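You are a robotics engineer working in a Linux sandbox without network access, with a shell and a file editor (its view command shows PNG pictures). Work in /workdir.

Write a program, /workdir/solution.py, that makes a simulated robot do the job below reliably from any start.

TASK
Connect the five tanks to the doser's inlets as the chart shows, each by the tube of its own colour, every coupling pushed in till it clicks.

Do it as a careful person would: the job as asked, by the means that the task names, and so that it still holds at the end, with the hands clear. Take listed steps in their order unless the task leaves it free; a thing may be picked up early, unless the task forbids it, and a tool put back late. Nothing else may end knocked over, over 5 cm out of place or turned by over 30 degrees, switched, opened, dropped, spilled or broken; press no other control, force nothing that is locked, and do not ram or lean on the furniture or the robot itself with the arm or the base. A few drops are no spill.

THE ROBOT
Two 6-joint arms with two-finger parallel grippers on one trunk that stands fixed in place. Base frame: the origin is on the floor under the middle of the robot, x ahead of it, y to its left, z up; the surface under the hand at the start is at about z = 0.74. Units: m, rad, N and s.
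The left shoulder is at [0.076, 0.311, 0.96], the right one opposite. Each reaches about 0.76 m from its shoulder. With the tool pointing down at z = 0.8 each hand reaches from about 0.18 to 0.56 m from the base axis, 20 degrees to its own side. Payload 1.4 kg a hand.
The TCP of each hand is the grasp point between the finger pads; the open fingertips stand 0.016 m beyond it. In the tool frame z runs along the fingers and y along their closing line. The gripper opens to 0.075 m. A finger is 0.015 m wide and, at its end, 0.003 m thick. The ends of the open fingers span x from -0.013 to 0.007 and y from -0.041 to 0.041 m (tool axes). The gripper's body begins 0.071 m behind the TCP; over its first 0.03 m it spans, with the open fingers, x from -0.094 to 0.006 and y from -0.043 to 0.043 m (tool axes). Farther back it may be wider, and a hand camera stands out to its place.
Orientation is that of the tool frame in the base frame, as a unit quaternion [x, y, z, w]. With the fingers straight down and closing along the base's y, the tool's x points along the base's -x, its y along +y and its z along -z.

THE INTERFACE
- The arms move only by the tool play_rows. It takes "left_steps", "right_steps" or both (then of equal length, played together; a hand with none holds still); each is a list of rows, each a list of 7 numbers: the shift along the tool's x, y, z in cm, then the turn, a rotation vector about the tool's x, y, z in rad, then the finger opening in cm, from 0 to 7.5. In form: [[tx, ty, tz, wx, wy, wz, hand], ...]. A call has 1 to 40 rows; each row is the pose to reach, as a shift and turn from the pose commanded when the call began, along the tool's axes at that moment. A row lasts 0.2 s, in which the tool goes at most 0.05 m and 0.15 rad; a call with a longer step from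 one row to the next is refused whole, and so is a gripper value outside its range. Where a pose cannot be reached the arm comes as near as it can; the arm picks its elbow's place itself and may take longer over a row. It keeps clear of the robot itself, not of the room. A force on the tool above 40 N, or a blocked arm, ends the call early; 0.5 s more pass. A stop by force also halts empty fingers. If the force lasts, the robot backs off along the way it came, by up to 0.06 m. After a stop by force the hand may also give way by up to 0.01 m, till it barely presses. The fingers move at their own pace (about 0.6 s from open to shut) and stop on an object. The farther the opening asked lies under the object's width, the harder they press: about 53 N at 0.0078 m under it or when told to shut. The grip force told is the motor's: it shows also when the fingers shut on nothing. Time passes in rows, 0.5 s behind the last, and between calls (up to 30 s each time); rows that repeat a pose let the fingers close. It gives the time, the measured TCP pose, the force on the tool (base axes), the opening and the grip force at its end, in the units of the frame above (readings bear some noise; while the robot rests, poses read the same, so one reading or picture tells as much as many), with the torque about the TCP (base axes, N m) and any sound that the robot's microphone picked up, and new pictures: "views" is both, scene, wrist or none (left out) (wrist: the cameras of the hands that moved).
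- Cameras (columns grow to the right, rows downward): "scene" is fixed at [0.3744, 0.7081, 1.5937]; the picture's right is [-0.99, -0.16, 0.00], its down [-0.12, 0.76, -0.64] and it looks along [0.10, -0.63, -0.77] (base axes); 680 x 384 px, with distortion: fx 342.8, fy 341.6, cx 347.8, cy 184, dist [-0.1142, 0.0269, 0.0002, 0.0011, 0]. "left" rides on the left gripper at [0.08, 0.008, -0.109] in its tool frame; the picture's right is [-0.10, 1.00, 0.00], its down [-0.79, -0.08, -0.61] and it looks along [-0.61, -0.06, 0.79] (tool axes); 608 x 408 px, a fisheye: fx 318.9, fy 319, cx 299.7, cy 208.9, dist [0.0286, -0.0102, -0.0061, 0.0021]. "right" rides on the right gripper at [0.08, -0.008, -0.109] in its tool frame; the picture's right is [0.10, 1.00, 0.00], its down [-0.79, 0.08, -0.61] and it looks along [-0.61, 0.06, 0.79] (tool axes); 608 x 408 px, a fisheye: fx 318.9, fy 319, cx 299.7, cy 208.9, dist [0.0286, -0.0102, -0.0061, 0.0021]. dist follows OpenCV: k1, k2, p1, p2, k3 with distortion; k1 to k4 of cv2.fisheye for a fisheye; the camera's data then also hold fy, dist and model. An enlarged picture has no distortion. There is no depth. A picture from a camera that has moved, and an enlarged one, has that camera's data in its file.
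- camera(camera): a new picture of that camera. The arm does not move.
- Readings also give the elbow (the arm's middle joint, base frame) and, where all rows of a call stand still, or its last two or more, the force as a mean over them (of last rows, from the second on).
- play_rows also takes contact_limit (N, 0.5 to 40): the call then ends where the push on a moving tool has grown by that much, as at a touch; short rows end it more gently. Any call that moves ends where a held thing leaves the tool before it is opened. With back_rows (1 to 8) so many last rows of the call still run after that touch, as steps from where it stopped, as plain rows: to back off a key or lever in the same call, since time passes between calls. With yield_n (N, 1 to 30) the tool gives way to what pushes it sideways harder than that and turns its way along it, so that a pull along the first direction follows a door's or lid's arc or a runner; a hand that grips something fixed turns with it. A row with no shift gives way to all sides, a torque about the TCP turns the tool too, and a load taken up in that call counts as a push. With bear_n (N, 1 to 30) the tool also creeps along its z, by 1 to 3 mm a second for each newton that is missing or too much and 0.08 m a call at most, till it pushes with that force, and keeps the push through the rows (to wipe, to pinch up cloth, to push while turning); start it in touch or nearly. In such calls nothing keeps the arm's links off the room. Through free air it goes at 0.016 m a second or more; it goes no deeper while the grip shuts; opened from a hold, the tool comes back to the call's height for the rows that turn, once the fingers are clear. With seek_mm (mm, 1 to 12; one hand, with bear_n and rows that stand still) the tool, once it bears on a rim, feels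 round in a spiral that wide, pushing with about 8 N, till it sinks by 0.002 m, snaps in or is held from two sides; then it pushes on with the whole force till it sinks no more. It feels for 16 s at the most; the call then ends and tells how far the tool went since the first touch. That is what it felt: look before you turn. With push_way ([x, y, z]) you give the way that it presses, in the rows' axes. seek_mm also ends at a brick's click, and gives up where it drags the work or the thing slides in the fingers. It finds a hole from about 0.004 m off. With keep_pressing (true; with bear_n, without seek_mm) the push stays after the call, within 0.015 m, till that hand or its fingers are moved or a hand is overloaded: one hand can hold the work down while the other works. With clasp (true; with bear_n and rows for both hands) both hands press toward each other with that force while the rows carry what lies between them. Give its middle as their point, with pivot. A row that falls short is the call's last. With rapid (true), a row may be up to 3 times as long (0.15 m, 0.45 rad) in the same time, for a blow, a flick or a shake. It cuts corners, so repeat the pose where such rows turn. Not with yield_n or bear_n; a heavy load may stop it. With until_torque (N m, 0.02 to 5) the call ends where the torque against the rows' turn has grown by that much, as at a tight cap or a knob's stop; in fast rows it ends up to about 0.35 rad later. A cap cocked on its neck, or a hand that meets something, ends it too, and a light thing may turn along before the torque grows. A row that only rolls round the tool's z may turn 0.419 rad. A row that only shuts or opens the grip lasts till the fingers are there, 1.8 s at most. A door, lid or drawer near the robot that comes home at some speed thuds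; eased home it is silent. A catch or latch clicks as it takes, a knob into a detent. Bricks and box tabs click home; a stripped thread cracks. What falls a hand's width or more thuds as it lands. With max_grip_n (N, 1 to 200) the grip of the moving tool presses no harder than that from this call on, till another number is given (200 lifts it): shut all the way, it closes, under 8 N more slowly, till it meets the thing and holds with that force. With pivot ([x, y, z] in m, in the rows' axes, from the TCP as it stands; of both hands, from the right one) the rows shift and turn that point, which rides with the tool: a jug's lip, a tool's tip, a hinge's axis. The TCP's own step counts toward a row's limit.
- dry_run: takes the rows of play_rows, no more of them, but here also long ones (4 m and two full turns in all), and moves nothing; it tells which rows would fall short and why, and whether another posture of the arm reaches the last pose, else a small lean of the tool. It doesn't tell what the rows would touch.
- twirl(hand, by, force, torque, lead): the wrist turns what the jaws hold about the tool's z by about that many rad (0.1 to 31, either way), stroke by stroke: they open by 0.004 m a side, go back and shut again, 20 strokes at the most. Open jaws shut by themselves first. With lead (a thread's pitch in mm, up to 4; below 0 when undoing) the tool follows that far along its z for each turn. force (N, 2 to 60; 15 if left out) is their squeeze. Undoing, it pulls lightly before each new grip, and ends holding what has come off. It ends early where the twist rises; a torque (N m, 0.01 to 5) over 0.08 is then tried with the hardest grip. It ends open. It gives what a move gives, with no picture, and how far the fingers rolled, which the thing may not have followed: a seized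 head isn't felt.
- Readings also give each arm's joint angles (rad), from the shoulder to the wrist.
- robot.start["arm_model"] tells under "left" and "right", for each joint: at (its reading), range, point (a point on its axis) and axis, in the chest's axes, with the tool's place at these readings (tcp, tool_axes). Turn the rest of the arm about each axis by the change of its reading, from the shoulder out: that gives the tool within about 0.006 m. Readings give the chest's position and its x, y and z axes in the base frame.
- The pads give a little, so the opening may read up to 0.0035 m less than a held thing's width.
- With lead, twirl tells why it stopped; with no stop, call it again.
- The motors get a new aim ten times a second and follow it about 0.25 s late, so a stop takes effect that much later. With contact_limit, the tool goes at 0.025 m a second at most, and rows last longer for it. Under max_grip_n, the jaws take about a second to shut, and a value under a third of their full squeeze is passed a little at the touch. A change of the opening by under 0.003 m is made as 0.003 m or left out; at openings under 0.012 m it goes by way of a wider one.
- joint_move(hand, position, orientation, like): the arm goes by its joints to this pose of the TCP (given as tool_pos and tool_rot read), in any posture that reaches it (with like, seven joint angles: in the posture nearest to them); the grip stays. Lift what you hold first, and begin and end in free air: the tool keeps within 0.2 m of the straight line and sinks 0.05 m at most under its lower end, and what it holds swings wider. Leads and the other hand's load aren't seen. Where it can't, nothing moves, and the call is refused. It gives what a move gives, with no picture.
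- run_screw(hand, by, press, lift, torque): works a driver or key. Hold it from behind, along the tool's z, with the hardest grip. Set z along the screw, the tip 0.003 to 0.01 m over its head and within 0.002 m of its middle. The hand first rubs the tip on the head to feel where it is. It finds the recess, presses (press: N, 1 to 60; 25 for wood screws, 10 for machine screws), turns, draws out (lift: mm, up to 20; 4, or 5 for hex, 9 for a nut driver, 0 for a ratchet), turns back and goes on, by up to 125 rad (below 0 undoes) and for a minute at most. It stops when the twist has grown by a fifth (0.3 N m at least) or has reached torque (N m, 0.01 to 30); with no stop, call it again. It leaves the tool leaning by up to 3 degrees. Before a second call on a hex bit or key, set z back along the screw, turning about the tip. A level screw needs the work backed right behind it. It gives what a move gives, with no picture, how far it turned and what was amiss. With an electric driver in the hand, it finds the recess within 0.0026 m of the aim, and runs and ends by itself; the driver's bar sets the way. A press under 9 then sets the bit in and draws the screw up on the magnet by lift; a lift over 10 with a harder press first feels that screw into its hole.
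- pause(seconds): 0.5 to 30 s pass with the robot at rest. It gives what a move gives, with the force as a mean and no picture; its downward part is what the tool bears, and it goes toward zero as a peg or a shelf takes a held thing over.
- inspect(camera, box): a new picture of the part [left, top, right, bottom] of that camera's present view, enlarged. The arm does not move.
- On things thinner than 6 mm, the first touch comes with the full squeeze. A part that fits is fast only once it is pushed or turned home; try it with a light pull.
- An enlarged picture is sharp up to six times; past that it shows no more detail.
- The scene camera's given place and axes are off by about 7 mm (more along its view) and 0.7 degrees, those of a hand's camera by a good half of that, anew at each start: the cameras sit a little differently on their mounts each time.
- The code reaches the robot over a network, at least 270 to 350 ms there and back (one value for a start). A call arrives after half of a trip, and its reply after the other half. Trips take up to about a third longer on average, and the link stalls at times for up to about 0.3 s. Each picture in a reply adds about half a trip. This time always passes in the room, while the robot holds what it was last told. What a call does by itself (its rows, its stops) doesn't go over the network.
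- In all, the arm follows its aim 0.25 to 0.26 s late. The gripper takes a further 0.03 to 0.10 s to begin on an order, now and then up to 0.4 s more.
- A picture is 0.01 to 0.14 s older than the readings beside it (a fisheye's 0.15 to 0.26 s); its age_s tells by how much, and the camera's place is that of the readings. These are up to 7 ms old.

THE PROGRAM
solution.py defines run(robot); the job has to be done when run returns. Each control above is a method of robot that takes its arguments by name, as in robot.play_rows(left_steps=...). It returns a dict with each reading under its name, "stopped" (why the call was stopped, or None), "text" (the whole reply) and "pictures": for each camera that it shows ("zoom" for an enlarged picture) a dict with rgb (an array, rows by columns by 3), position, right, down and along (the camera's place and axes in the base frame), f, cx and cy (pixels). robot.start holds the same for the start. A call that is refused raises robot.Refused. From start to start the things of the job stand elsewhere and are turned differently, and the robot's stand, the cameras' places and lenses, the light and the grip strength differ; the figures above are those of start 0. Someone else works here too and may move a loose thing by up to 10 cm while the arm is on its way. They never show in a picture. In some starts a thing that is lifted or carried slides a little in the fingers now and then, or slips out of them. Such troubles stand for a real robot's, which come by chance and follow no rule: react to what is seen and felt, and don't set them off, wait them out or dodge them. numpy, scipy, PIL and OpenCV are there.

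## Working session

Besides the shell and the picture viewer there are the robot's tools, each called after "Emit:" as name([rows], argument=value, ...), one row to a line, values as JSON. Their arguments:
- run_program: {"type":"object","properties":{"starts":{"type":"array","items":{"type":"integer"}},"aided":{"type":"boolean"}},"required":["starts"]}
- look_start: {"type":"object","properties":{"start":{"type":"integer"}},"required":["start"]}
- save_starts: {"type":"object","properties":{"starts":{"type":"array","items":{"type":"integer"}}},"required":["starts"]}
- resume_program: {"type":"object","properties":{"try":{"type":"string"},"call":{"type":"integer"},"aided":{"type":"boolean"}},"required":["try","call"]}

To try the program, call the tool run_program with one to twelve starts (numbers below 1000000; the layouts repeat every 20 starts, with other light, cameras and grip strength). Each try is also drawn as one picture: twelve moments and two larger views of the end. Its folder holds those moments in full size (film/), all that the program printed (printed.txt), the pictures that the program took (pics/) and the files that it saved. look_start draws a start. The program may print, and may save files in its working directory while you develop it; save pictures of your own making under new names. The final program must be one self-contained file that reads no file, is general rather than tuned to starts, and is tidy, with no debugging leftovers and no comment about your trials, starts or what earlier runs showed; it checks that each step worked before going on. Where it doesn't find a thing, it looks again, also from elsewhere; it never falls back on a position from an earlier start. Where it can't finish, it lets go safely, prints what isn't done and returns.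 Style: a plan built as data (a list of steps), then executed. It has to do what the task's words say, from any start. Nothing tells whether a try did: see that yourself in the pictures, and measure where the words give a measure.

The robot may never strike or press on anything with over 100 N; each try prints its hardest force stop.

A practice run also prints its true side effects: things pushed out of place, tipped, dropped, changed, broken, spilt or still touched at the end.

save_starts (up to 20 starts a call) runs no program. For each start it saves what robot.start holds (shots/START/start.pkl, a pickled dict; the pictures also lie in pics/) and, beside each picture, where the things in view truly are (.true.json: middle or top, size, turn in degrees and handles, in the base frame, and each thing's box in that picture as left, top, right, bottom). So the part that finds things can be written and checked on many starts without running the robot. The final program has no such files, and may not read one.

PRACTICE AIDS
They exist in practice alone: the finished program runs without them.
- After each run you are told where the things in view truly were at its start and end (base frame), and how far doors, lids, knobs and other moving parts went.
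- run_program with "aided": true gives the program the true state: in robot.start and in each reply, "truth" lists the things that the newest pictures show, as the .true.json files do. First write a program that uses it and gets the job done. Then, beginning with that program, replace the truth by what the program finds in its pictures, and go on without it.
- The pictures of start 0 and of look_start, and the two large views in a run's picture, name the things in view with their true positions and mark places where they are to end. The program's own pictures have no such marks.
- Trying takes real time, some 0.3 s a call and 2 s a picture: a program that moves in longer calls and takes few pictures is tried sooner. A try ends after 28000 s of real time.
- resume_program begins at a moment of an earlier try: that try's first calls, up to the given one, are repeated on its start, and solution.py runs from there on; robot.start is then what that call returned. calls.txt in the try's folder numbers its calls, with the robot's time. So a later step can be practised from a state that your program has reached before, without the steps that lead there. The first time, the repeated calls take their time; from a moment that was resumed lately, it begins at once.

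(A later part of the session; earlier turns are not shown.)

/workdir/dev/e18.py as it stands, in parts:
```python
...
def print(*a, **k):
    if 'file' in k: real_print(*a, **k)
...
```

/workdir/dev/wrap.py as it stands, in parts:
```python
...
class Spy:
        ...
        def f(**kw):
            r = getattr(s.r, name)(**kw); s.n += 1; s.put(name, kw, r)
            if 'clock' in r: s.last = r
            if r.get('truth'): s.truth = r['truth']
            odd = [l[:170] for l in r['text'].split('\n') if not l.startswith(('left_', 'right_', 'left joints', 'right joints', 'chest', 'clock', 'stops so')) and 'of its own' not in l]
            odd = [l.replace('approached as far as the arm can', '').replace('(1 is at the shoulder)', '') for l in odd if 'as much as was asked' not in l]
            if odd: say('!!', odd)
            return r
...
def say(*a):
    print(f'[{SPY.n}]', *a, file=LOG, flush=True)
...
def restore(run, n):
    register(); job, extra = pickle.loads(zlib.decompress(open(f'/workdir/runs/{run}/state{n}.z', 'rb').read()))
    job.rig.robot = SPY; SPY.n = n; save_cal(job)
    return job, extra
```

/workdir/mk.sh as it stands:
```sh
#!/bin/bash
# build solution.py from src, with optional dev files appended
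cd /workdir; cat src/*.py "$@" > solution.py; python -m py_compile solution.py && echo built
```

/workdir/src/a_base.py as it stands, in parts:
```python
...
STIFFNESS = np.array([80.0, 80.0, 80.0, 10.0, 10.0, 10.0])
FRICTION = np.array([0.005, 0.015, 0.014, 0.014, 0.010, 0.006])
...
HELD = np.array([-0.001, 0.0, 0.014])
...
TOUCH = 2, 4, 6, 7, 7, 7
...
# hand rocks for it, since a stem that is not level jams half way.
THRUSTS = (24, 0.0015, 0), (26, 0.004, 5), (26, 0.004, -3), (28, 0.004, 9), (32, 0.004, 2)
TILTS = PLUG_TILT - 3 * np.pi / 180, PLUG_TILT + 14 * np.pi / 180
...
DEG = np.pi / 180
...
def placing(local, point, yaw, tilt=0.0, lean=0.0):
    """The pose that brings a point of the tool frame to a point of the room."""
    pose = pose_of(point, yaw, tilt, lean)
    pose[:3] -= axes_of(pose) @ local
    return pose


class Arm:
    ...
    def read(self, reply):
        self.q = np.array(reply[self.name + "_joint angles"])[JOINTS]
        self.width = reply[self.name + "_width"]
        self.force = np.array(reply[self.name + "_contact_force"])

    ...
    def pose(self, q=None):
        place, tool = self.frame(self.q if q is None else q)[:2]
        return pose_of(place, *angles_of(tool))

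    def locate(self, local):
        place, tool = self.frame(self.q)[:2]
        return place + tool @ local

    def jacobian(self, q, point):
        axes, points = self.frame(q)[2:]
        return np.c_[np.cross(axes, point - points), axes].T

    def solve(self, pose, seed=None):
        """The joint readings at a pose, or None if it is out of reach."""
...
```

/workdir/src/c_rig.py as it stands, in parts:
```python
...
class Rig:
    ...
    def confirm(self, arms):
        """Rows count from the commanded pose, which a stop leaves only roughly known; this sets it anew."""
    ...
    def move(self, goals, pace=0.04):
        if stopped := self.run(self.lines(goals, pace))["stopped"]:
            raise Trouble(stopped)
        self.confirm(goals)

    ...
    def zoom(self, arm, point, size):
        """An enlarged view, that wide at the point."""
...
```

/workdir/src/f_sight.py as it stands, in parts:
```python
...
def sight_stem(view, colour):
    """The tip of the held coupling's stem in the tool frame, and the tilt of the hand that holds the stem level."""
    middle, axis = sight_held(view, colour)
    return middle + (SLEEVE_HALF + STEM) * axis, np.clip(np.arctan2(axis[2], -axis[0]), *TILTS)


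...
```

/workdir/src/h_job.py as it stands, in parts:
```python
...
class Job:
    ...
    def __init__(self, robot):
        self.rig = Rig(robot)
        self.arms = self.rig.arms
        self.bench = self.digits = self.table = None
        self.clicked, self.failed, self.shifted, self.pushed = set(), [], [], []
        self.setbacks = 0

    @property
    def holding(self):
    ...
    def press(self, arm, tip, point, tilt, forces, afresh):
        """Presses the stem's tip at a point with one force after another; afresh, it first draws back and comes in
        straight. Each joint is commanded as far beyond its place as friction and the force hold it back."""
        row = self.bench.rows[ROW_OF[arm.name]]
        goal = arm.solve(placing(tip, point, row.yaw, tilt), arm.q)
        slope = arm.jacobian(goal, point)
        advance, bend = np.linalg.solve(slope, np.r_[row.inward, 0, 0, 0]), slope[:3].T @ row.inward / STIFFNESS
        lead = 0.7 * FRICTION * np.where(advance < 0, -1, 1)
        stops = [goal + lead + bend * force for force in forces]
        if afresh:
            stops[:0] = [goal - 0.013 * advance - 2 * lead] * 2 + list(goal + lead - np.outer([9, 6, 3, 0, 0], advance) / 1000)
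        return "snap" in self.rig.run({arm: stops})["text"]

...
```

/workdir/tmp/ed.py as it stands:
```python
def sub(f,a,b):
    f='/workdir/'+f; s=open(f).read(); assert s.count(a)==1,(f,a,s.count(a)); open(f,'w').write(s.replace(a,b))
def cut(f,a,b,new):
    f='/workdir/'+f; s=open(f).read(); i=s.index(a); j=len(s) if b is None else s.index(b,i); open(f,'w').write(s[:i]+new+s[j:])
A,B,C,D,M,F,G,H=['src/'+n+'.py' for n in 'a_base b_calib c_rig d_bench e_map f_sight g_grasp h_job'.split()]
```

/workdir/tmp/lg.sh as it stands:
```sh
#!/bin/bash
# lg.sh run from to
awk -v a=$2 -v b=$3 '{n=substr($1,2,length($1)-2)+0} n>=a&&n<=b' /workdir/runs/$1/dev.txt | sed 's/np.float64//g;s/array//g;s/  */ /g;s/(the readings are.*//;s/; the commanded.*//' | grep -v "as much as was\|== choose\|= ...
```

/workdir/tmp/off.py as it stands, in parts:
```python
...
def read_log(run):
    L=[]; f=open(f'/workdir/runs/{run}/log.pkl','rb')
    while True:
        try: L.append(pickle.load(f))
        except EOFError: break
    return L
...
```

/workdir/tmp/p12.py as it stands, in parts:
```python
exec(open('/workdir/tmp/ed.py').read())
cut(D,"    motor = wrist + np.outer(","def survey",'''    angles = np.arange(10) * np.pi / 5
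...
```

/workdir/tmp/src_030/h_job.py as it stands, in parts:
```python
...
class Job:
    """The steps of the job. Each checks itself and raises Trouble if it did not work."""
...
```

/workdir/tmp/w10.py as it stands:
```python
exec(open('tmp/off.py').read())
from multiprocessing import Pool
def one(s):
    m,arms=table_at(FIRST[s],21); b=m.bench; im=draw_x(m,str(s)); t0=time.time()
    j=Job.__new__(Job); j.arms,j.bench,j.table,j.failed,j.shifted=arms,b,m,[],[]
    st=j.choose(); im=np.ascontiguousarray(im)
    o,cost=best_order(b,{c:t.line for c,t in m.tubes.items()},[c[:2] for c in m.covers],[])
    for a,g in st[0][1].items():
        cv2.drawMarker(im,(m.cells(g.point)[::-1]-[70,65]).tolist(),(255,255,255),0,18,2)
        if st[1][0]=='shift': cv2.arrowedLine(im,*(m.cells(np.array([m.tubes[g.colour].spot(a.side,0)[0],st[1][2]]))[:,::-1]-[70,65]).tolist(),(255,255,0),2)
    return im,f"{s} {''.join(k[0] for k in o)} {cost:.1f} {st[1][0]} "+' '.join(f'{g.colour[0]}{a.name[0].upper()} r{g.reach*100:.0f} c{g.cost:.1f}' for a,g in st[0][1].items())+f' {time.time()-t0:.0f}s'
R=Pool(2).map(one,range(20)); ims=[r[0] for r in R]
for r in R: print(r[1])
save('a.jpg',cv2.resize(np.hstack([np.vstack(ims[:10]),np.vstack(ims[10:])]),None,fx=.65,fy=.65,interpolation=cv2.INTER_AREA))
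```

```bash
cd /workdir && cat > tmp/ps2.py <<'E'
import re,glob,sys,numpy as np
np.set_printoptions(precision=1,suppress=True,linewidth=200)
num=lambda s:[float(x) for x in re.findall(r'-?\d+\.?\d*',s.replace('np.float64',''))]
R=[]
for d in sorted(sum((glob.glob(f'runs/{p}*') for p in sys.argv[1:]),[])):
    cur=None
    for l in open(d+'/dev.txt'):
        if ' == ' in l: cur={'run':d[5:],'t':[]} if '== plug' in l else None; R+=[cur] if cur else []
        elif cur is not None:
            v=num(l)
            if 'sight_hole' in l and len(v)>6: cur['hole']=np.array(v[1:4]); cur['n']=v[0]
            if 'sight_held' in l: cur['held']=v[1:]
            if ' press ' in l and 'hole' in cur:
                if v[1]==7 and not cur['t']: cur['touch']=v
                elif v[1]>20: cur['t'].append(('True' in l,v))
rows=[]
for c in R:
    if not c['t'] or 'touch' not in c: continue
    ok,v=c['t'][0]; h=c['hole']; t=c['touch']; H=c['held']
    tt=(H[-1]-90)*np.sign(H[-2]) if len(H)>12 else np.nan
    rows.append([ok,h[1]>np.median([k['hole'][1] for k in R if k['run']==c['run'] and 'hole' in k]),H[0],H[2],H[3],H[-1]-90,*(np.array(v[3:6])-h),*(np.array(t[6:9])-h),*t[9:12],*(np.array(v[6:9])-h),*v[9:12],h[0],h[1]])
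rows=np.array(rows); print('ok left heldx heldz tilt ttrue | aim-hole(3) | touch-hole(3) | touchF(3) | at-hole(3) | F(3) | x y')
for ok in (1,0):
    for left in (1,0):
        s=rows[(rows[:,0]==ok)&(rows[:,1]==left)]; print(ok,left,len(s),'\n ',s[:,2:].mean(0),'\n ',s[:,2:].std(0))
print(rows[rows[:,0]==0][:,1:])
E
python tmp/ps2.py 028 029 030
```

```text
ok left heldx heldz tilt ttrue | aim-hole(3) | touch-hole(3) | touchF(3) | at-hole(3) | F(3) | x y
1 1 79 
  [ -2.8  12.6  47.   -0.1  13.    1.3  -2.6   3.1  -0.    0.3  -5.8   0.   -1.9  12.5  -0.4  -1.7  -3.6  -0.2   3.5 482.6 265.4] 
  [ 1.3  1.3  1.6  0.5  0.   1.4  2.4  0.8  0.5  0.7  0.9  0.5  0.8  0.6  1.4  0.6  2.3  0.6  2.2 23.9 94.4]
1 0 97 
  [ -2.5  12.4  46.8   0.6  13.    0.6  -2.    3.5  -0.    0.2  -6.   -0.3  -1.4  12.    1.4  -1.1  -2.5  -0.7   2.1 483.9 -58.7] 
  [ 1.   0.9  1.   0.6  0.   1.   4.   0.7  0.5  0.5  0.8  0.7  0.9  0.6  0.9  0.7  2.2  0.8  2.4 24.3 96.6]
0 1 29 
  [ -3.2  12.8  47.    0.1  13.    1.5  -2.1   2.7   0.   -0.   -5.6   0.   -2.1   8.7  -0.1  -2.2  -6.5  -0.1   5.5 476.4 287.8] 
  [ 1.2  1.1  2.8  2.3  0.   1.6  3.7  0.8  0.4  0.8  1.2  0.6  1.2  1.   1.3  1.   2.3  1.1  2.1 24.6 89.3]
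0 0 11 
  [ -2.3  12.9  48.6   1.   13.   -0.7  -5.8   2.8  -0.7  -0.4  -6.9  -0.6  -1.5   7.3   0.6  -2.6  -4.8  -1.3   3.6 491.  -84.3] 
  [ 2.4  2.6  3.   2.8  0.   1.5  6.7  0.7  0.9  1.3  1.8  1.   1.2  2.3  1.   3.1  2.2  0.8  1.6 23.4 68.8]
[[   1.    -2.2   12.9   46.3   -1.    13.     2.4    0.4    3.     0.1   -0.5   -6.5    0.1   -2.4    7.7    1.2   -3.    -6.    -1.2    4.7  457.3  466.1]
 [   1.    -3.4   11.    54.5   -1.    13.     2.5    0.8    2.8   -0.5    0.3   -4.3    0.3   -1.6    7.9    2.3   -1.3   -5.5   -0.6    4.3  455.2  413.7]
 [   1.    -4.5   15.3   46.2    0.    13.     4.8   -2.1    2.1    0.6   -0.1   -6.1   -0.7   -2.    10.1   -0.4   -1.6   -4.7    0.7    2.9  454.5  263.3]
 [   1.    -5.2   10.1   52.3   -4.    13.     1.3    0.1    4.4   -0.1    1.9   -8.9   -0.3    0.3    7.9    0.3   -0.3  -14.3   -1.9   10.6  449.8  408.4]
 [   1.    -2.    12.1   47.5    0.    13.     1.5   -3.7    2.7    0.7   -0.1   -4.7    0.5   -2.5    9.2    0.2   -1.4   -8.8   -0.6    6.5  506.9  270.3]
 [   0.    -2.8   12.5   47.3    0.    13.     0.2    0.1    3.7   -0.3    0.3   -6.3   -0.7   -1.5    8.7    0.    -0.2   -7.    -1.9    5.4  460.9 -114.4]
 [   1.    -3.7   13.4   46.1    0.    13.     2.2   -1.     1.8    0.3    1.2   -6.1    0.1   -1.5    8.7   -1.8   -1.9   -4.1    0.9    4.6  455.2  169.4]
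 [   1.    -3.1   12.9   46.5   -1.    13.     2.8    1.6    4.6   -0.5   -0.3   -6.     0.7   -2.6    8.8   -2.1   -2.2   -4.2   -0.2    2.2  454.4  221.2]
 [   0.    -4.3   12.7   46.3    0.    13.     0.    -0.4    3.1    0.1    0.4   -4.5   -0.7   -2.8    8.1    0.9   -0.4   -3.1   -1.2    2.8  458.7  -69.7]
 [   1.    -4.3   14.    46.6   -1.    13.    -0.3    1.5    2.6    0.2   -0.4   -5.1   -0.9   -2.6    8.     2.    -2.8   -7.9    0.5    7.1  463.7  309.9]
 [   1.    -3.3   13.2   46.2   -1.    13.     1.     0.1    1.6    0.1   -0.3   -6.3    0.3   -2.3    8.1   -0.5   -2.3   -6.5   -0.2    6.1  463.7  260.1]
 [   0.    -3.    12.9   46.4    1.    13.     0.5   -1.     1.7   -0.7    0.1   -6.    -0.2   -2.5    8.2    0.7   -1.7   -5.3   -2.5    4.8  462.8 -122.7]
 [   1.    -4.2   14.3   46.6   -1.    13.     0.3   -1.4    1.9   -0.3    0.4   -6.7    0.1   -1.     9.    -1.4   -3.2   -3.7    1.1    2.3  455.9  272.3]
 [   1.    -3.1   13.    47.     0.    13.     0.2   -1.4    2.     0.3   -0.5   -3.7   -0.1   -2.6    7.3    0.3   -3.1   -5.6   -0.8    4.1  455.9  321.7]
 [   0.     3.3    5.9   46.7    9.    13.    -0.2   -0.4    2.8   -0.1   -0.8   -6.6   -0.5   -2.6    9.8    0.8   -2.6   -6.8   -1.2    5.5  463.6 -163.7]
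 [   1.    -1.7   12.6   46.4    0.    13.     2.3   -2.7    2.8   -0.1   -0.1   -5.9   -0.4   -2.8   10.4   -2.4   -1.    -7.6   -1.3    5.9  458.8  263.8]
 [   1.    -4.6   13.9   47.     0.    13.     1.9   -3.1    3.8   -0.5    0.6   -5.3   -0.6   -2.1    9.7   -1.1   -1.1   -5.4    1.1    4.4  455.9  124.4]
 [   1.    -3.3   12.5   45.8    0.    13.     0.9   -2.     2.8    0.9    0.5   -4.8   -0.5   -2.8    8.2    2.2   -2.5   -4.5   -1.5    5.2  499.7  371.1]
 [   1.    -4.8   11.9   53.9   -1.    13.     1.7   -0.8    3.5   -0.6    1.1   -4.8    0.4   -1.2   10.8    0.4   -0.6   -3.1    0.3    3.1  454.9  316.5]
 [   1.    -2.9   13.4   47.     0.    13.    -0.3   -1.7    3.9    0.4    0.3   -4.2    0.1   -2.1    9.6   -1.2   -2.1   -5.8   -0.2    5.5  455.2  267.9]
 [   1.    -2.5   12.2   46.9    1.    13.     2.2   -2.9    3.1   -0.3    0.    -6.     0.2   -1.     8.7    0.7   -2.4   -8.    -1.6    7.3  509.3  418.4]
 [   1.    -3.3   13.1   46.5    1.    13.     3.6   -4.8    1.6    0.3   -0.2   -6.8    0.    -0.3    8.6   -0.1   -3.    -5.6   -0.3    4.5  502.4  214.1]
 [   1.    -1.9   12.8   47.8    0.    13.     5.5   -0.4    2.9   -0.2   -0.4   -6.5    0.8   -3.2    8.7    0.8   -2.7   -8.2   -0.2    5.9  502.   313.9]
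 [   1.    -4.4   14.3   46.7    0.    13.     4.1   -1.7    1.7   -0.7   -1.    -5.3    0.3   -3.7    8.9   -0.6   -3.3   -6.6   -0.2    6.7  501.8  265.5]
 [   1.    -3.2   12.9   45.9    0.    13.     1.9   -1.7    3.9    0.2   -0.1   -6.4   -0.1   -1.7    8.7    1.2   -2.6   -7.8   -1.1    4.9  503.4  415.9]
 [   0.    -2.8   11.8   47.4    0.    12.9   -1.9   -6.     3.2   -0.9    0.1   -6.6    0.2   -2.1    8.4   -0.1   -0.9   -6.1   -1.4    3.9  518.4 -165.8]
 [   1.    -1.2   11.6   47.     1.    13.     2.6   -2.     2.7    0.3   -0.1   -3.6   -0.2   -1.     8.2    0.9   -1.7   -6.5   -1.6    6.4  455.4  414.2]
 [   1.    -3.8   11.6   40.2   11.    13.     0.1  -19.6    2.7    0.6   -2.3   -4.8   -0.6   -3.6    6.6    0.3   -5.3   -9.4   -0.1   11.4  500.3  273.5]
 [   0.    -2.8   14.4   54.1    1.    13.    -0.2   -3.7    2.4   -0.2   -3.8   -6.9    0.4   -1.9    6.     1.1   -7.5   -8.    -2.2    5.9  506.3 -110.7]
 [   1.    -2.9   13.4   46.2   -1.    13.    -0.1   -1.2    2.4    0.3    0.6   -3.3   -0.2   -5.9   11.2    1.    -1.1   -4.1    0.3    3.3  453.5  321. ]
 [   1.    -1.2   11.9   49.5   -1.    13.     0.4   -2.4    1.9   -0.2   -1.4   -5.1    0.3   -2.5    8.5   -1.    -3.4   -6.5   -0.5    6.5  454.1  221.4]
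 [   0.    -5.5   12.    52.2   -3.    13.     1.    -1.8    2.    -2.2   -1.9  -10.3   -2.     1.1    0.8    2.5   -9.    -3.1    0.6    1.5  496.   -18.1]
 [   0.    -3.2   13.4   46.7    0.    13.     0.4   -1.8    3.8   -0.3    0.2   -6.     0.2   -1.5    9.     1.5   -0.9   -6.8   -1.2    4.2  495.9  -67.3]
 [   1.    -4.8   14.6   46.1    0.    13.    -1.    -5.4    3.8   -0.3    0.2   -5.7    1.8    0.     8.9   -2.2   -1.8   -4.5    2.6    4.2  493.7  115.9]
 [   1.    -5.3   13.5   41.1    3.    13.     0.4   -1.9    2.    -0.8    1.7   -7.5   -0.2   -1.5    8.4   -1.4   -1.2   -9.9    0.8    8.7  513.1  218.2]
 [   1.    -2.8   12.9   46.6    0.    13.     0.4   -0.6    2.6    0.    -1.    -6.2    0.3   -2.3    7.6    0.3   -3.    -6.6    1.8    5.   513.9  269. ]
 [   1.    -0.5   11.3   46.5    0.    13.    -0.5   -0.7    2.     0.4   -0.3   -5.6   -1.2   -1.6    7.9   -1.4   -2.    -6.2    1.     6.1  514.5  165.8]
 [   0.     1.4   14.9   46.9    1.    13.    -1.7  -16.7    3.4    0.2    1.    -7.5   -0.3   -1.7    6.2   -0.5    1.    -1.5   -1.     1.3  516.2  -66.8]
 [   0.    -2.4   16.1   46.5    1.    13.    -4.5  -19.4    2.8   -0.1   -0.6   -4.7    0.1   -1.3    8.2   -1.2   -0.9   -2.8   -0.3    2.8  516.6 -116.2]
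 [   0.    -2.9   15.4   54.1    1.    13.    -1.1  -12.4    1.7   -2.9    0.2  -10.    -2.9    0.5    6.6    1.1   -5.9   -2.4   -1.6    1.8  505.5   88.5]]
```

```bash
cd /workdir && ls runs/030_start54/state* | tr '\n' ' '; grep -n "^43[0-3]\b\|^ *43[0-3][ :.]" runs/030_start54/calls.txt | cut -c1-150; cat > dev/e21.py <<'E'
def run(robot):
    global SPY
    SPY = Spy(robot)
    n=max(int(f[5:-2]) for f in os.listdir('/workdir/runs/030_start54') if f.startswith('state') and int(f[5:-2])<431)
    job,_=restore('030_start54',n); rig=job.rig; arm=job.arms[0]; row=job.bench.rows['rack']
    for a in job.arms: a.read(robot.start); a.command=a.q.copy(); a.opening=0.0; a.sure=False
    rig.confirm([arm])
    tilt=46.6*DEG; tip=np.array([-2.8,0,12.9])/1000+0.028*np.array([-np.sin(tilt),0,np.cos(tilt)]); hole=np.array([513.9,269,792.6])/1000
    def push(point,F,up,rock=0):
        goal=arm.solve(placing(tip,point,row.yaw,tilt+rock*DEG),arm.q); slope=arm.jacobian(goal,point)
        advance=np.linalg.solve(slope,np.r_[row.inward,0,0,0]); bend=slope[:3].T@(row.inward+up*Z)/STIFFNESS
        r=rig.run({arm:[goal+0.7*FRICTION*np.sign(advance)+bend*F]*3})
        return r
    for up in (0,0.2,-0.2,0.4):
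        out=f'up {up}'
        Job.press(job,arm,tip,hole+0.002*row.inward,tilt,TOUCH,True)
        for F in (12,16,20,24,28,32):
            r=push(hole+0.013*row.inward,F,up); snap='snap' in r['text']
            real_print(up,F,((arm.locate(tip)-hole)*1000).round(1),arm.force,np.array(r['left_torque'])*10,round(arm.pose()[4]/DEG,1),'SNAP'*snap,r['stopped'] and 'stop' or '')
            if snap or r['stopped']: break
        push(hole+0.012*row.inward,0,0); rig.confirm([arm])
        for F in (-10,-15,-20,-25,-30):
            r=push(hole+0.005*row.inward,F,0)
            if (arm.locate(tip)-hole)[0]<0.003: real_print('out at',F,'pop' in r['text']); break
        rig.move({arm:placing(tip,hole-0.015*row.inward,row.yaw,tilt)},0.01)
        tip,tilt=sight_stem(rig.zoom(arm,arm.locate(HELD),0.055),'blue')
E
bash tmp/lg.sh 030_start54 380 428 | grep plan_; ./mk.sh dev/wrap.py dev/e21.py
```

```text
runs/030_start54/state121.z runs/030_start54/state154.z runs/030_start54/state184.z runs/030_start54/state218.z runs/030_start54/state25.z runs/030_start54/state250.z runs/030_start54/state356.z runs/030_start54/state461.z runs/030_start54/state493.z runs/030_start54/state55.z runs/030_start54/state576.z runs/030_start54/state674.z runs/030_start54/state775.z runs/030_start54/state88.z 430:430 728.5 s inspect
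431:431 732.4 s play_rows
432:432 736.2 s play_rows
433:433 739.9 s play_rows
built
```

```bash
cd /workdir && bash tmp/lg.sh 030_start54 356 357 | grep plan_; bash tmp/lg.sh 030_start54 250 251 | grep plan_
```

```text
[356] plan_shift 7.2 []
[356] plan_connection ['yellow [480 300] yaw 89 reach 0 t0 l-20 o33 c1.2', 'yellow [ 414 -280] yaw -102 reach 0 t0 l0 o24 c0.0'] yr rg gp yp yr
[250] plan_shift 7.2 []
[250] plan_connection ['blue [366 294] yaw 93 reach 0 t0 l-0 o29 c0.0', 'blue [ 374 -218] yaw -82 reach 7 t0 l0 o16 c2.0'] yr rg gp yp
```

Emit:
resume_program(try="030_start54", call=430, aided=true)

```text
start 54: the program crashed; ended at 735 s after 3 calls; force stops 1, the hardest at 40 N; side effects: yellow feed a is still touched; yellow feed b is still touched; picture: runs/032_start54/film.png
truly, at the start (base frame, m): green tube middle [0.429, -0.082, 0.744]; green coupling middle [0.487, 0.205, 0.748], turned -15.0 degrees; green coupling middle [0.381, -0.371, 0.748], turned -9.0 degrees; yellow tube middle [0.479, 0.057, 0.743]; yellow coupling middle [0.473, 0.35, 0.747], turned 3.0 degrees; yellow coupling middle [0.482, -0.236, 0.747], turned 1.0 degrees; blue tube middle [0.379, -0.001, 0.744]; blue coupling middle [0.406, 0.289, 0.747], turned -1.0 degrees; blue coupling middle [0.358, -0.292, 0.747], turned 6.0 degrees; red tube middle [0.397, 0.06, 0.743]; red coupling middle [0.392, 0.353, 0.747], turned 0.0 degrees; red coupling middle [0.415, -0.233, 0.748], turned 4.0 degrees; purple tube middle [0.46, 0.142, 0.743]; purple coupling middle [0.458, 0.435, 0.747], turned 0.0 degrees; purple coupling middle [0.464, -0.151, 0.747], turned 1.0 degrees; filter column middle [0.388, -0.779, 0.782], turned -180.0 degrees
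truly, at the end (base frame, m): green tube middle [0.414, 0.033, 0.744]; green coupling middle [0.433, 0.325, 0.748], turned 0.0 degrees; green coupling middle [0.382, -0.258, 0.748], turned -8.0 degrees; yellow tube middle [0.335, 0.129, 0.762]; yellow coupling middle [0.49, 0.267, 0.79], turned -90.0 degrees; yellow coupling middle [0.447, -0.019, 0.803], turned 90.0 degrees; blue tube middle [0.378, 0.024, 0.764]; blue coupling middle [0.494, 0.215, 0.79], turned 91.0 degrees; blue coupling middle [0.494, -0.165, 0.79], turned -90.0 degrees; red tube middle [0.402, 0.058, 0.744]; red coupling middle [0.396, 0.35, 0.748], turned -4.0 degrees; red coupling middle [0.435, -0.233, 0.748], turned 8.0 degrees; purple tube middle [0.434, -0.039, 0.743]; purple coupling middle [0.422, 0.254, 0.748], turned 6.0 degrees; purple coupling middle [0.458, -0.331, 0.748], turned 4.0 degrees
Traceback (most recent call last):
  File "solution.py", line 1711, in run
    real_print(up,F,((arm.locate(tip)-hole)*1000).round(1),arm.force,np.array(r['left_torque'])*10,round(arm.pose()[4]/DEG,1),'SNAP'*snap,r['stopped'] and 'stop' or '')
    ^^^^^^^^^^
NameError: name 'real_print' is not defined
```

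```bash
cd /workdir && sed -i "s/real_print/print/g; s/'blue'/'yellow'/" dev/e21.py && ./mk.sh dev/wrap.py dev/e21.py
```

```text
built
```

Emit:
resume_program(try="030_start54", call=430, aided=true)

```text
start 54: the program ran to its end; ended at 796 s after 35 calls; force stops 0; side effects: yellow feed a is still touched; yellow feed b is still touched; picture: runs/033_start54/film.png
truly, at the start (base frame, m): green tube middle [0.429, -0.082, 0.744]; green coupling middle [0.487, 0.205, 0.748], turned -15.0 degrees; green coupling middle [0.381, -0.371, 0.748], turned -9.0 degrees; yellow tube middle [0.479, 0.057, 0.743]; yellow coupling middle [0.473, 0.35, 0.747], turned 3.0 degrees; yellow coupling middle [0.482, -0.236, 0.747], turned 1.0 degrees; blue tube middle [0.379, -0.001, 0.744]; blue coupling middle [0.406, 0.289, 0.747], turned -1.0 degrees; blue coupling middle [0.358, -0.292, 0.747], turned 6.0 degrees; red tube middle [0.397, 0.06, 0.743]; red coupling middle [0.392, 0.353, 0.747], turned 0.0 degrees; red coupling middle [0.415, -0.233, 0.748], turned 4.0 degrees; purple tube middle [0.46, 0.142, 0.743]; purple coupling middle [0.458, 0.435, 0.747], turned 0.0 degrees; purple coupling middle [0.464, -0.151, 0.747], turned 1.0 degrees; filter column middle [0.388, -0.779, 0.782], turned -180.0 degrees
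truly, at the end (base frame, m): green tube middle [0.414, 0.039, 0.744]; green coupling middle [0.431, 0.332, 0.748], turned -4.0 degrees; green coupling middle [0.384, -0.253, 0.748], turned -7.0 degrees; yellow tube middle [0.322, 0.126, 0.757]; yellow coupling middle [0.463, 0.269, 0.787], turned -90.0 degrees; yellow coupling middle [0.447, -0.019, 0.803], turned 90.0 degrees; blue tube middle [0.378, 0.024, 0.764]; blue coupling middle [0.494, 0.215, 0.79], turned 91.0 degrees; blue coupling middle [0.494, -0.165, 0.79], turned -90.0 degrees; red tube middle [0.397, 0.058, 0.744]; red coupling middle [0.388, 0.349, 0.748], turned -10.0 degrees; red coupling middle [0.434, -0.232, 0.748], turned 8.0 degrees; purple tube middle [0.433, -0.039, 0.743]; purple coupling middle [0.393, 0.25, 0.748], turned 20.0 degrees; purple coupling middle [0.458, -0.331, 0.748], turned 5.0 degrees
0 12 [10.7  0.9  1. ] [-17.1  -0.1   4.1] [-0.2 -0.6  0.1] 46.9  
0 16 [ 9.1 -0.4 -0.8] [ 0.8 -0.6 -1.5] [-0.1  0.1 -0.4] 46.1  stop
out at -20 False
0.2 12 [ 6.3 -0.8 -2.3] [-0.5 -1.8  1.4] [-0.2  0.1 -0.2] 43.3  stop
out at -10 False
-0.2 12 [10.1  0.2 -1.1] [-14.3   0.9   2.9] [-0.5 -1.  -0.1] 44.0  
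-0.2 16 [11.2  1.  -0.4] [-15.2   0.1   0.5] [ 0.   0.8 -0.1] 43.9  
-0.2 20 [ 6.  -0.4 -2.5] [-1.  -1.2 -0.1] [ 0.1  0.  -0.1] 42.6  stop
out at -10 False
0.4 12 [ 6.4 -0.2 -1.9] [ 1.1 -1.6 -2.1] [0.2 0.8 0. ] 43.1  stop
out at -10 False
```

```bash
cd /workdir && grep '!!' runs/033_start54/dev.txt | cut -c1-260 | head; python - <<'E'
exec(open('tmp/off.py').read())
L=read_log('033_start54')
for n,(name,kw,r) in enumerate(L[:12]):
    if 'clock' in r: print(n,name,r['clock'],np.array(r['left_tool_pos'])*1000,r['left_contact_force'],r['stopped'],np.round(kw.get('left_steps',[[0]])[-1],2) if name=='play_rows' else '')
E
```

```text
[360] !! ['stopped in row 3 (left hand): the arm was blocked; the commanded pose is now the measured one']
[364] !! ['stopped in row 4 (left hand): the arm was blocked; the commanded pose is now the measured one']
[370] !! ['stopped in row 4 (left hand): the arm was blocked; the commanded pose is now the measured one']
[379] !! ['stopped in row 3 (left hand): the arm was blocked; the commanded pose is now the measured one']
[386] !! ['stopped in row 5 (left hand): the arm was blocked; the commanded pose is now the measured one']
0 start 728.5 [472.2 264.8 781.6] [-7.3, -0.3, 0.0] None 
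1 joint_move 729.8 [468.8 264.7 779.3] [0.1, 0.2, -0.5] None 
2 play_rows 733.2 [474.  267.9 796. ] [-5.5, -1.2, -2.8] None [-6.6 -0.1 -0.2  0.  -0.2 -0.   0. ]
3 play_rows 734.9 [483.  268.1 796.2] [-17.1, -0.1, 4.1] None [-4.8 -0.3  1.2  0.  -0.1 -0.   0. ]
4 play_rows 736.8 [481.4 267.1 795. ] [0.8, -0.6, -1.5] stopped in row 3 (left hand): the arm was blocked; the commanded pose is now the measured one [-3.3 -0.2  0.4  0.  -0.1 -0.   0. ]
5 play_rows 738.3 [482.  267.9 794.8] [-3.4, -0.3, 1.4] None [-0.1  0.1  0.4  0.   0.   0.   0. ]
6 joint_move 739.3 [481.9 267.5 794.8] [-4.1, -0.6, 4.2] None 
7 play_rows 741.2 [477.4 266.5 792.3] [9.6, -0.4, 1.4] None [ 8.4  0.7 -2.5 -0.   0.3  0.   0. ]
8 play_rows 743.3 [475.5 266.  794.8] [1.5, 1.3, -1.4] stopped in row 4 (left hand): the arm was blocked; the commanded pose is now the measured one [ 4.   0.3 -0.6 -0.   0.1  0.   0. ]
9 play_rows 745.6 [403.7 271.6 754.5] [2.2, -0.4, 12.2] None [15.1  1.6 -5.3 -0.   0.6  0.1  0. ]
10 play_rows 750.8 [448.5 268.4 788.7] [-2.2, 0.6, 0.7] None [-14.4  -0.7  -3.7   0.   -0.6  -0.1   0. ]
11 joint_move 751.8 [454.7 268.  792.6] [-1.2, 0.3, 0.1] None 
```

```bash
cd /workdir && python - <<'E'
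exec(open('/workdir/tmp/ed.py').read())
sub(A,'THRUSTS = (24, 0.0015, 0), (26, 0.004, 5), (26, 0.004, -3), (28, 0.004, 9), (32, 0.004, 2)',
 'THRUSTS = (24, 0.0015, 0), (31, 0.004, 0), (31, 0.004, 5), (31, 0.004, -3), (31, 0.004, 9), (34, 0.004, 2)')
sub(H,"slope[:3].T @ row.inward / STIFFNESS","slope[:3].T @ (row.inward + self.up * Z) / STIFFNESS")
sub(H,"        self.setbacks = 0\n","        self.setbacks = 0\n        self.up = 0\n")
s=open('/workdir/dev/e18.py').read()
open('/workdir/dev/e22.py','w').write('''
_thrust = Job.thrust
def thrust(job, arm, *a):
    job.up = 0.15 * ((len(job.bench.connected) + int(SPY.start['right_tool_pos'][0] * 1e4)) % 2); say('up', job.up)
    try: return _thrust(job, arm, *a)
    finally: job.up = 0
Job.thrust = thrust
'''+s)
E
python tmp/w10.py
```

```text
0 gpbyr 11.3 shift gL r0 c2.2 2s
1 gyprb 76.7 shift yL r9 c2.8 2s
2 rybgp 6.3 shift gL r0 c0.0 2s
3 yrbgp 76.7 shift yL r0 c10.1 3s
4 gbpyr 18.1 shift bL r4 c3.3 2s
5 bpygr 2.1 shift yL r0 c0.5 2s
6 rgpyb 14.9 shift gL r14 c3.9 2s
7 yrgbp 54.7 shift rR r0 c0.4 3s
8 pgryb 15.2 shift yL r4 c3.0 2s
9 gpyrb 13.8 shift pR r4 c2.4 2s
10 rybpg 12.8 shift rR r15 c4.1 2s
11 prybg 2.1 lift pL r0 c0.0 pR r0 c0.4 3s
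12 ygrbp 5.9 shift bL r0 c0.4 2s
13 ygpbr 7.4 shift gL r22 c4.6 2s
14 gypbr 41.6 shift gL r11 c3.5 2s
15 ybprg 87.9 shift yR r0 c0.4 3s
16 yprbg 5.8 shift yL r0 c2.2 2s
17 rpygb 3.4 shift gL r0 c0.0 2s
18 rygpb 12.4 shift rR r9 c3.9 2s
19 pyrbg 5.2 lift pL r0 c-1.0 pR r0 c0.4 2s
```

View /workdir/tmp/a.jpg

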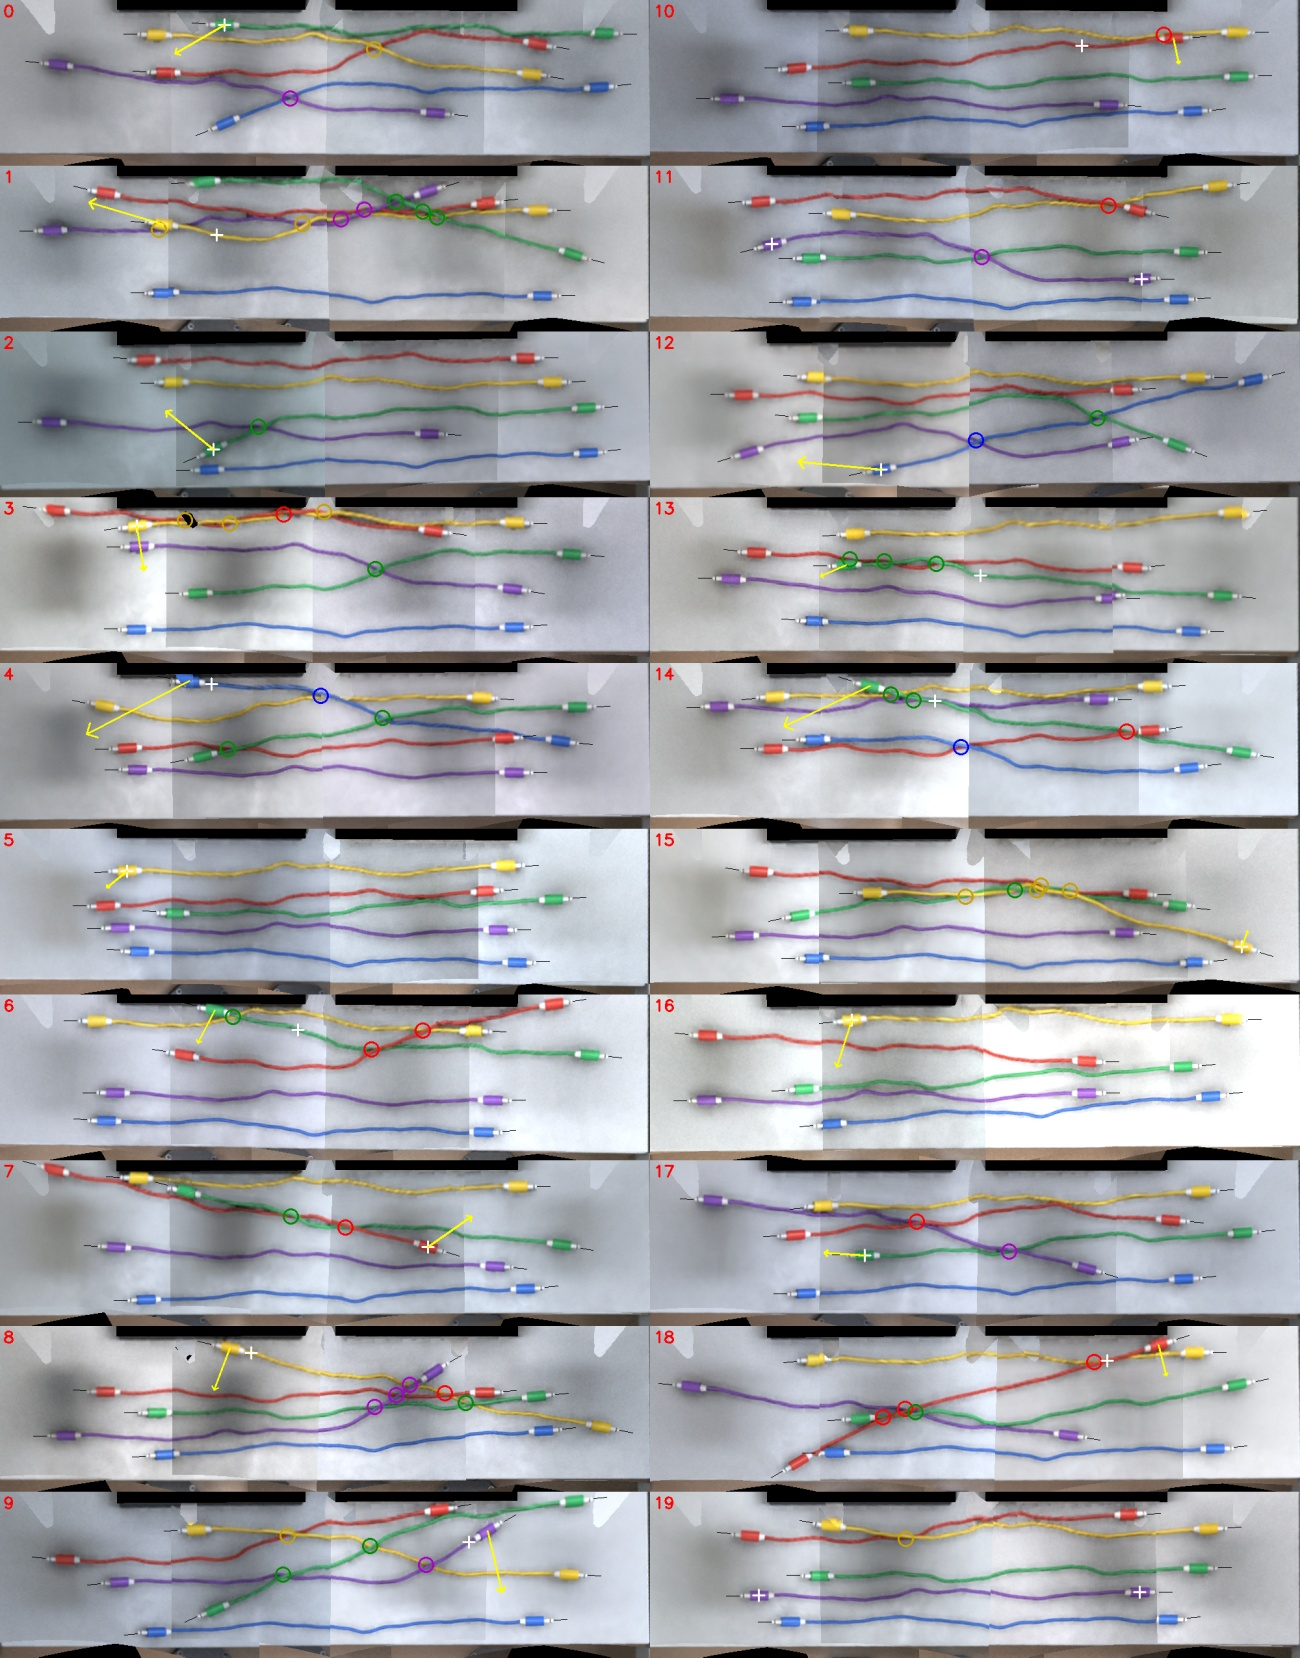

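```bash
cd /workdir && ./mk.sh dev/wrap.py dev/e22.py
```

```text
built
```

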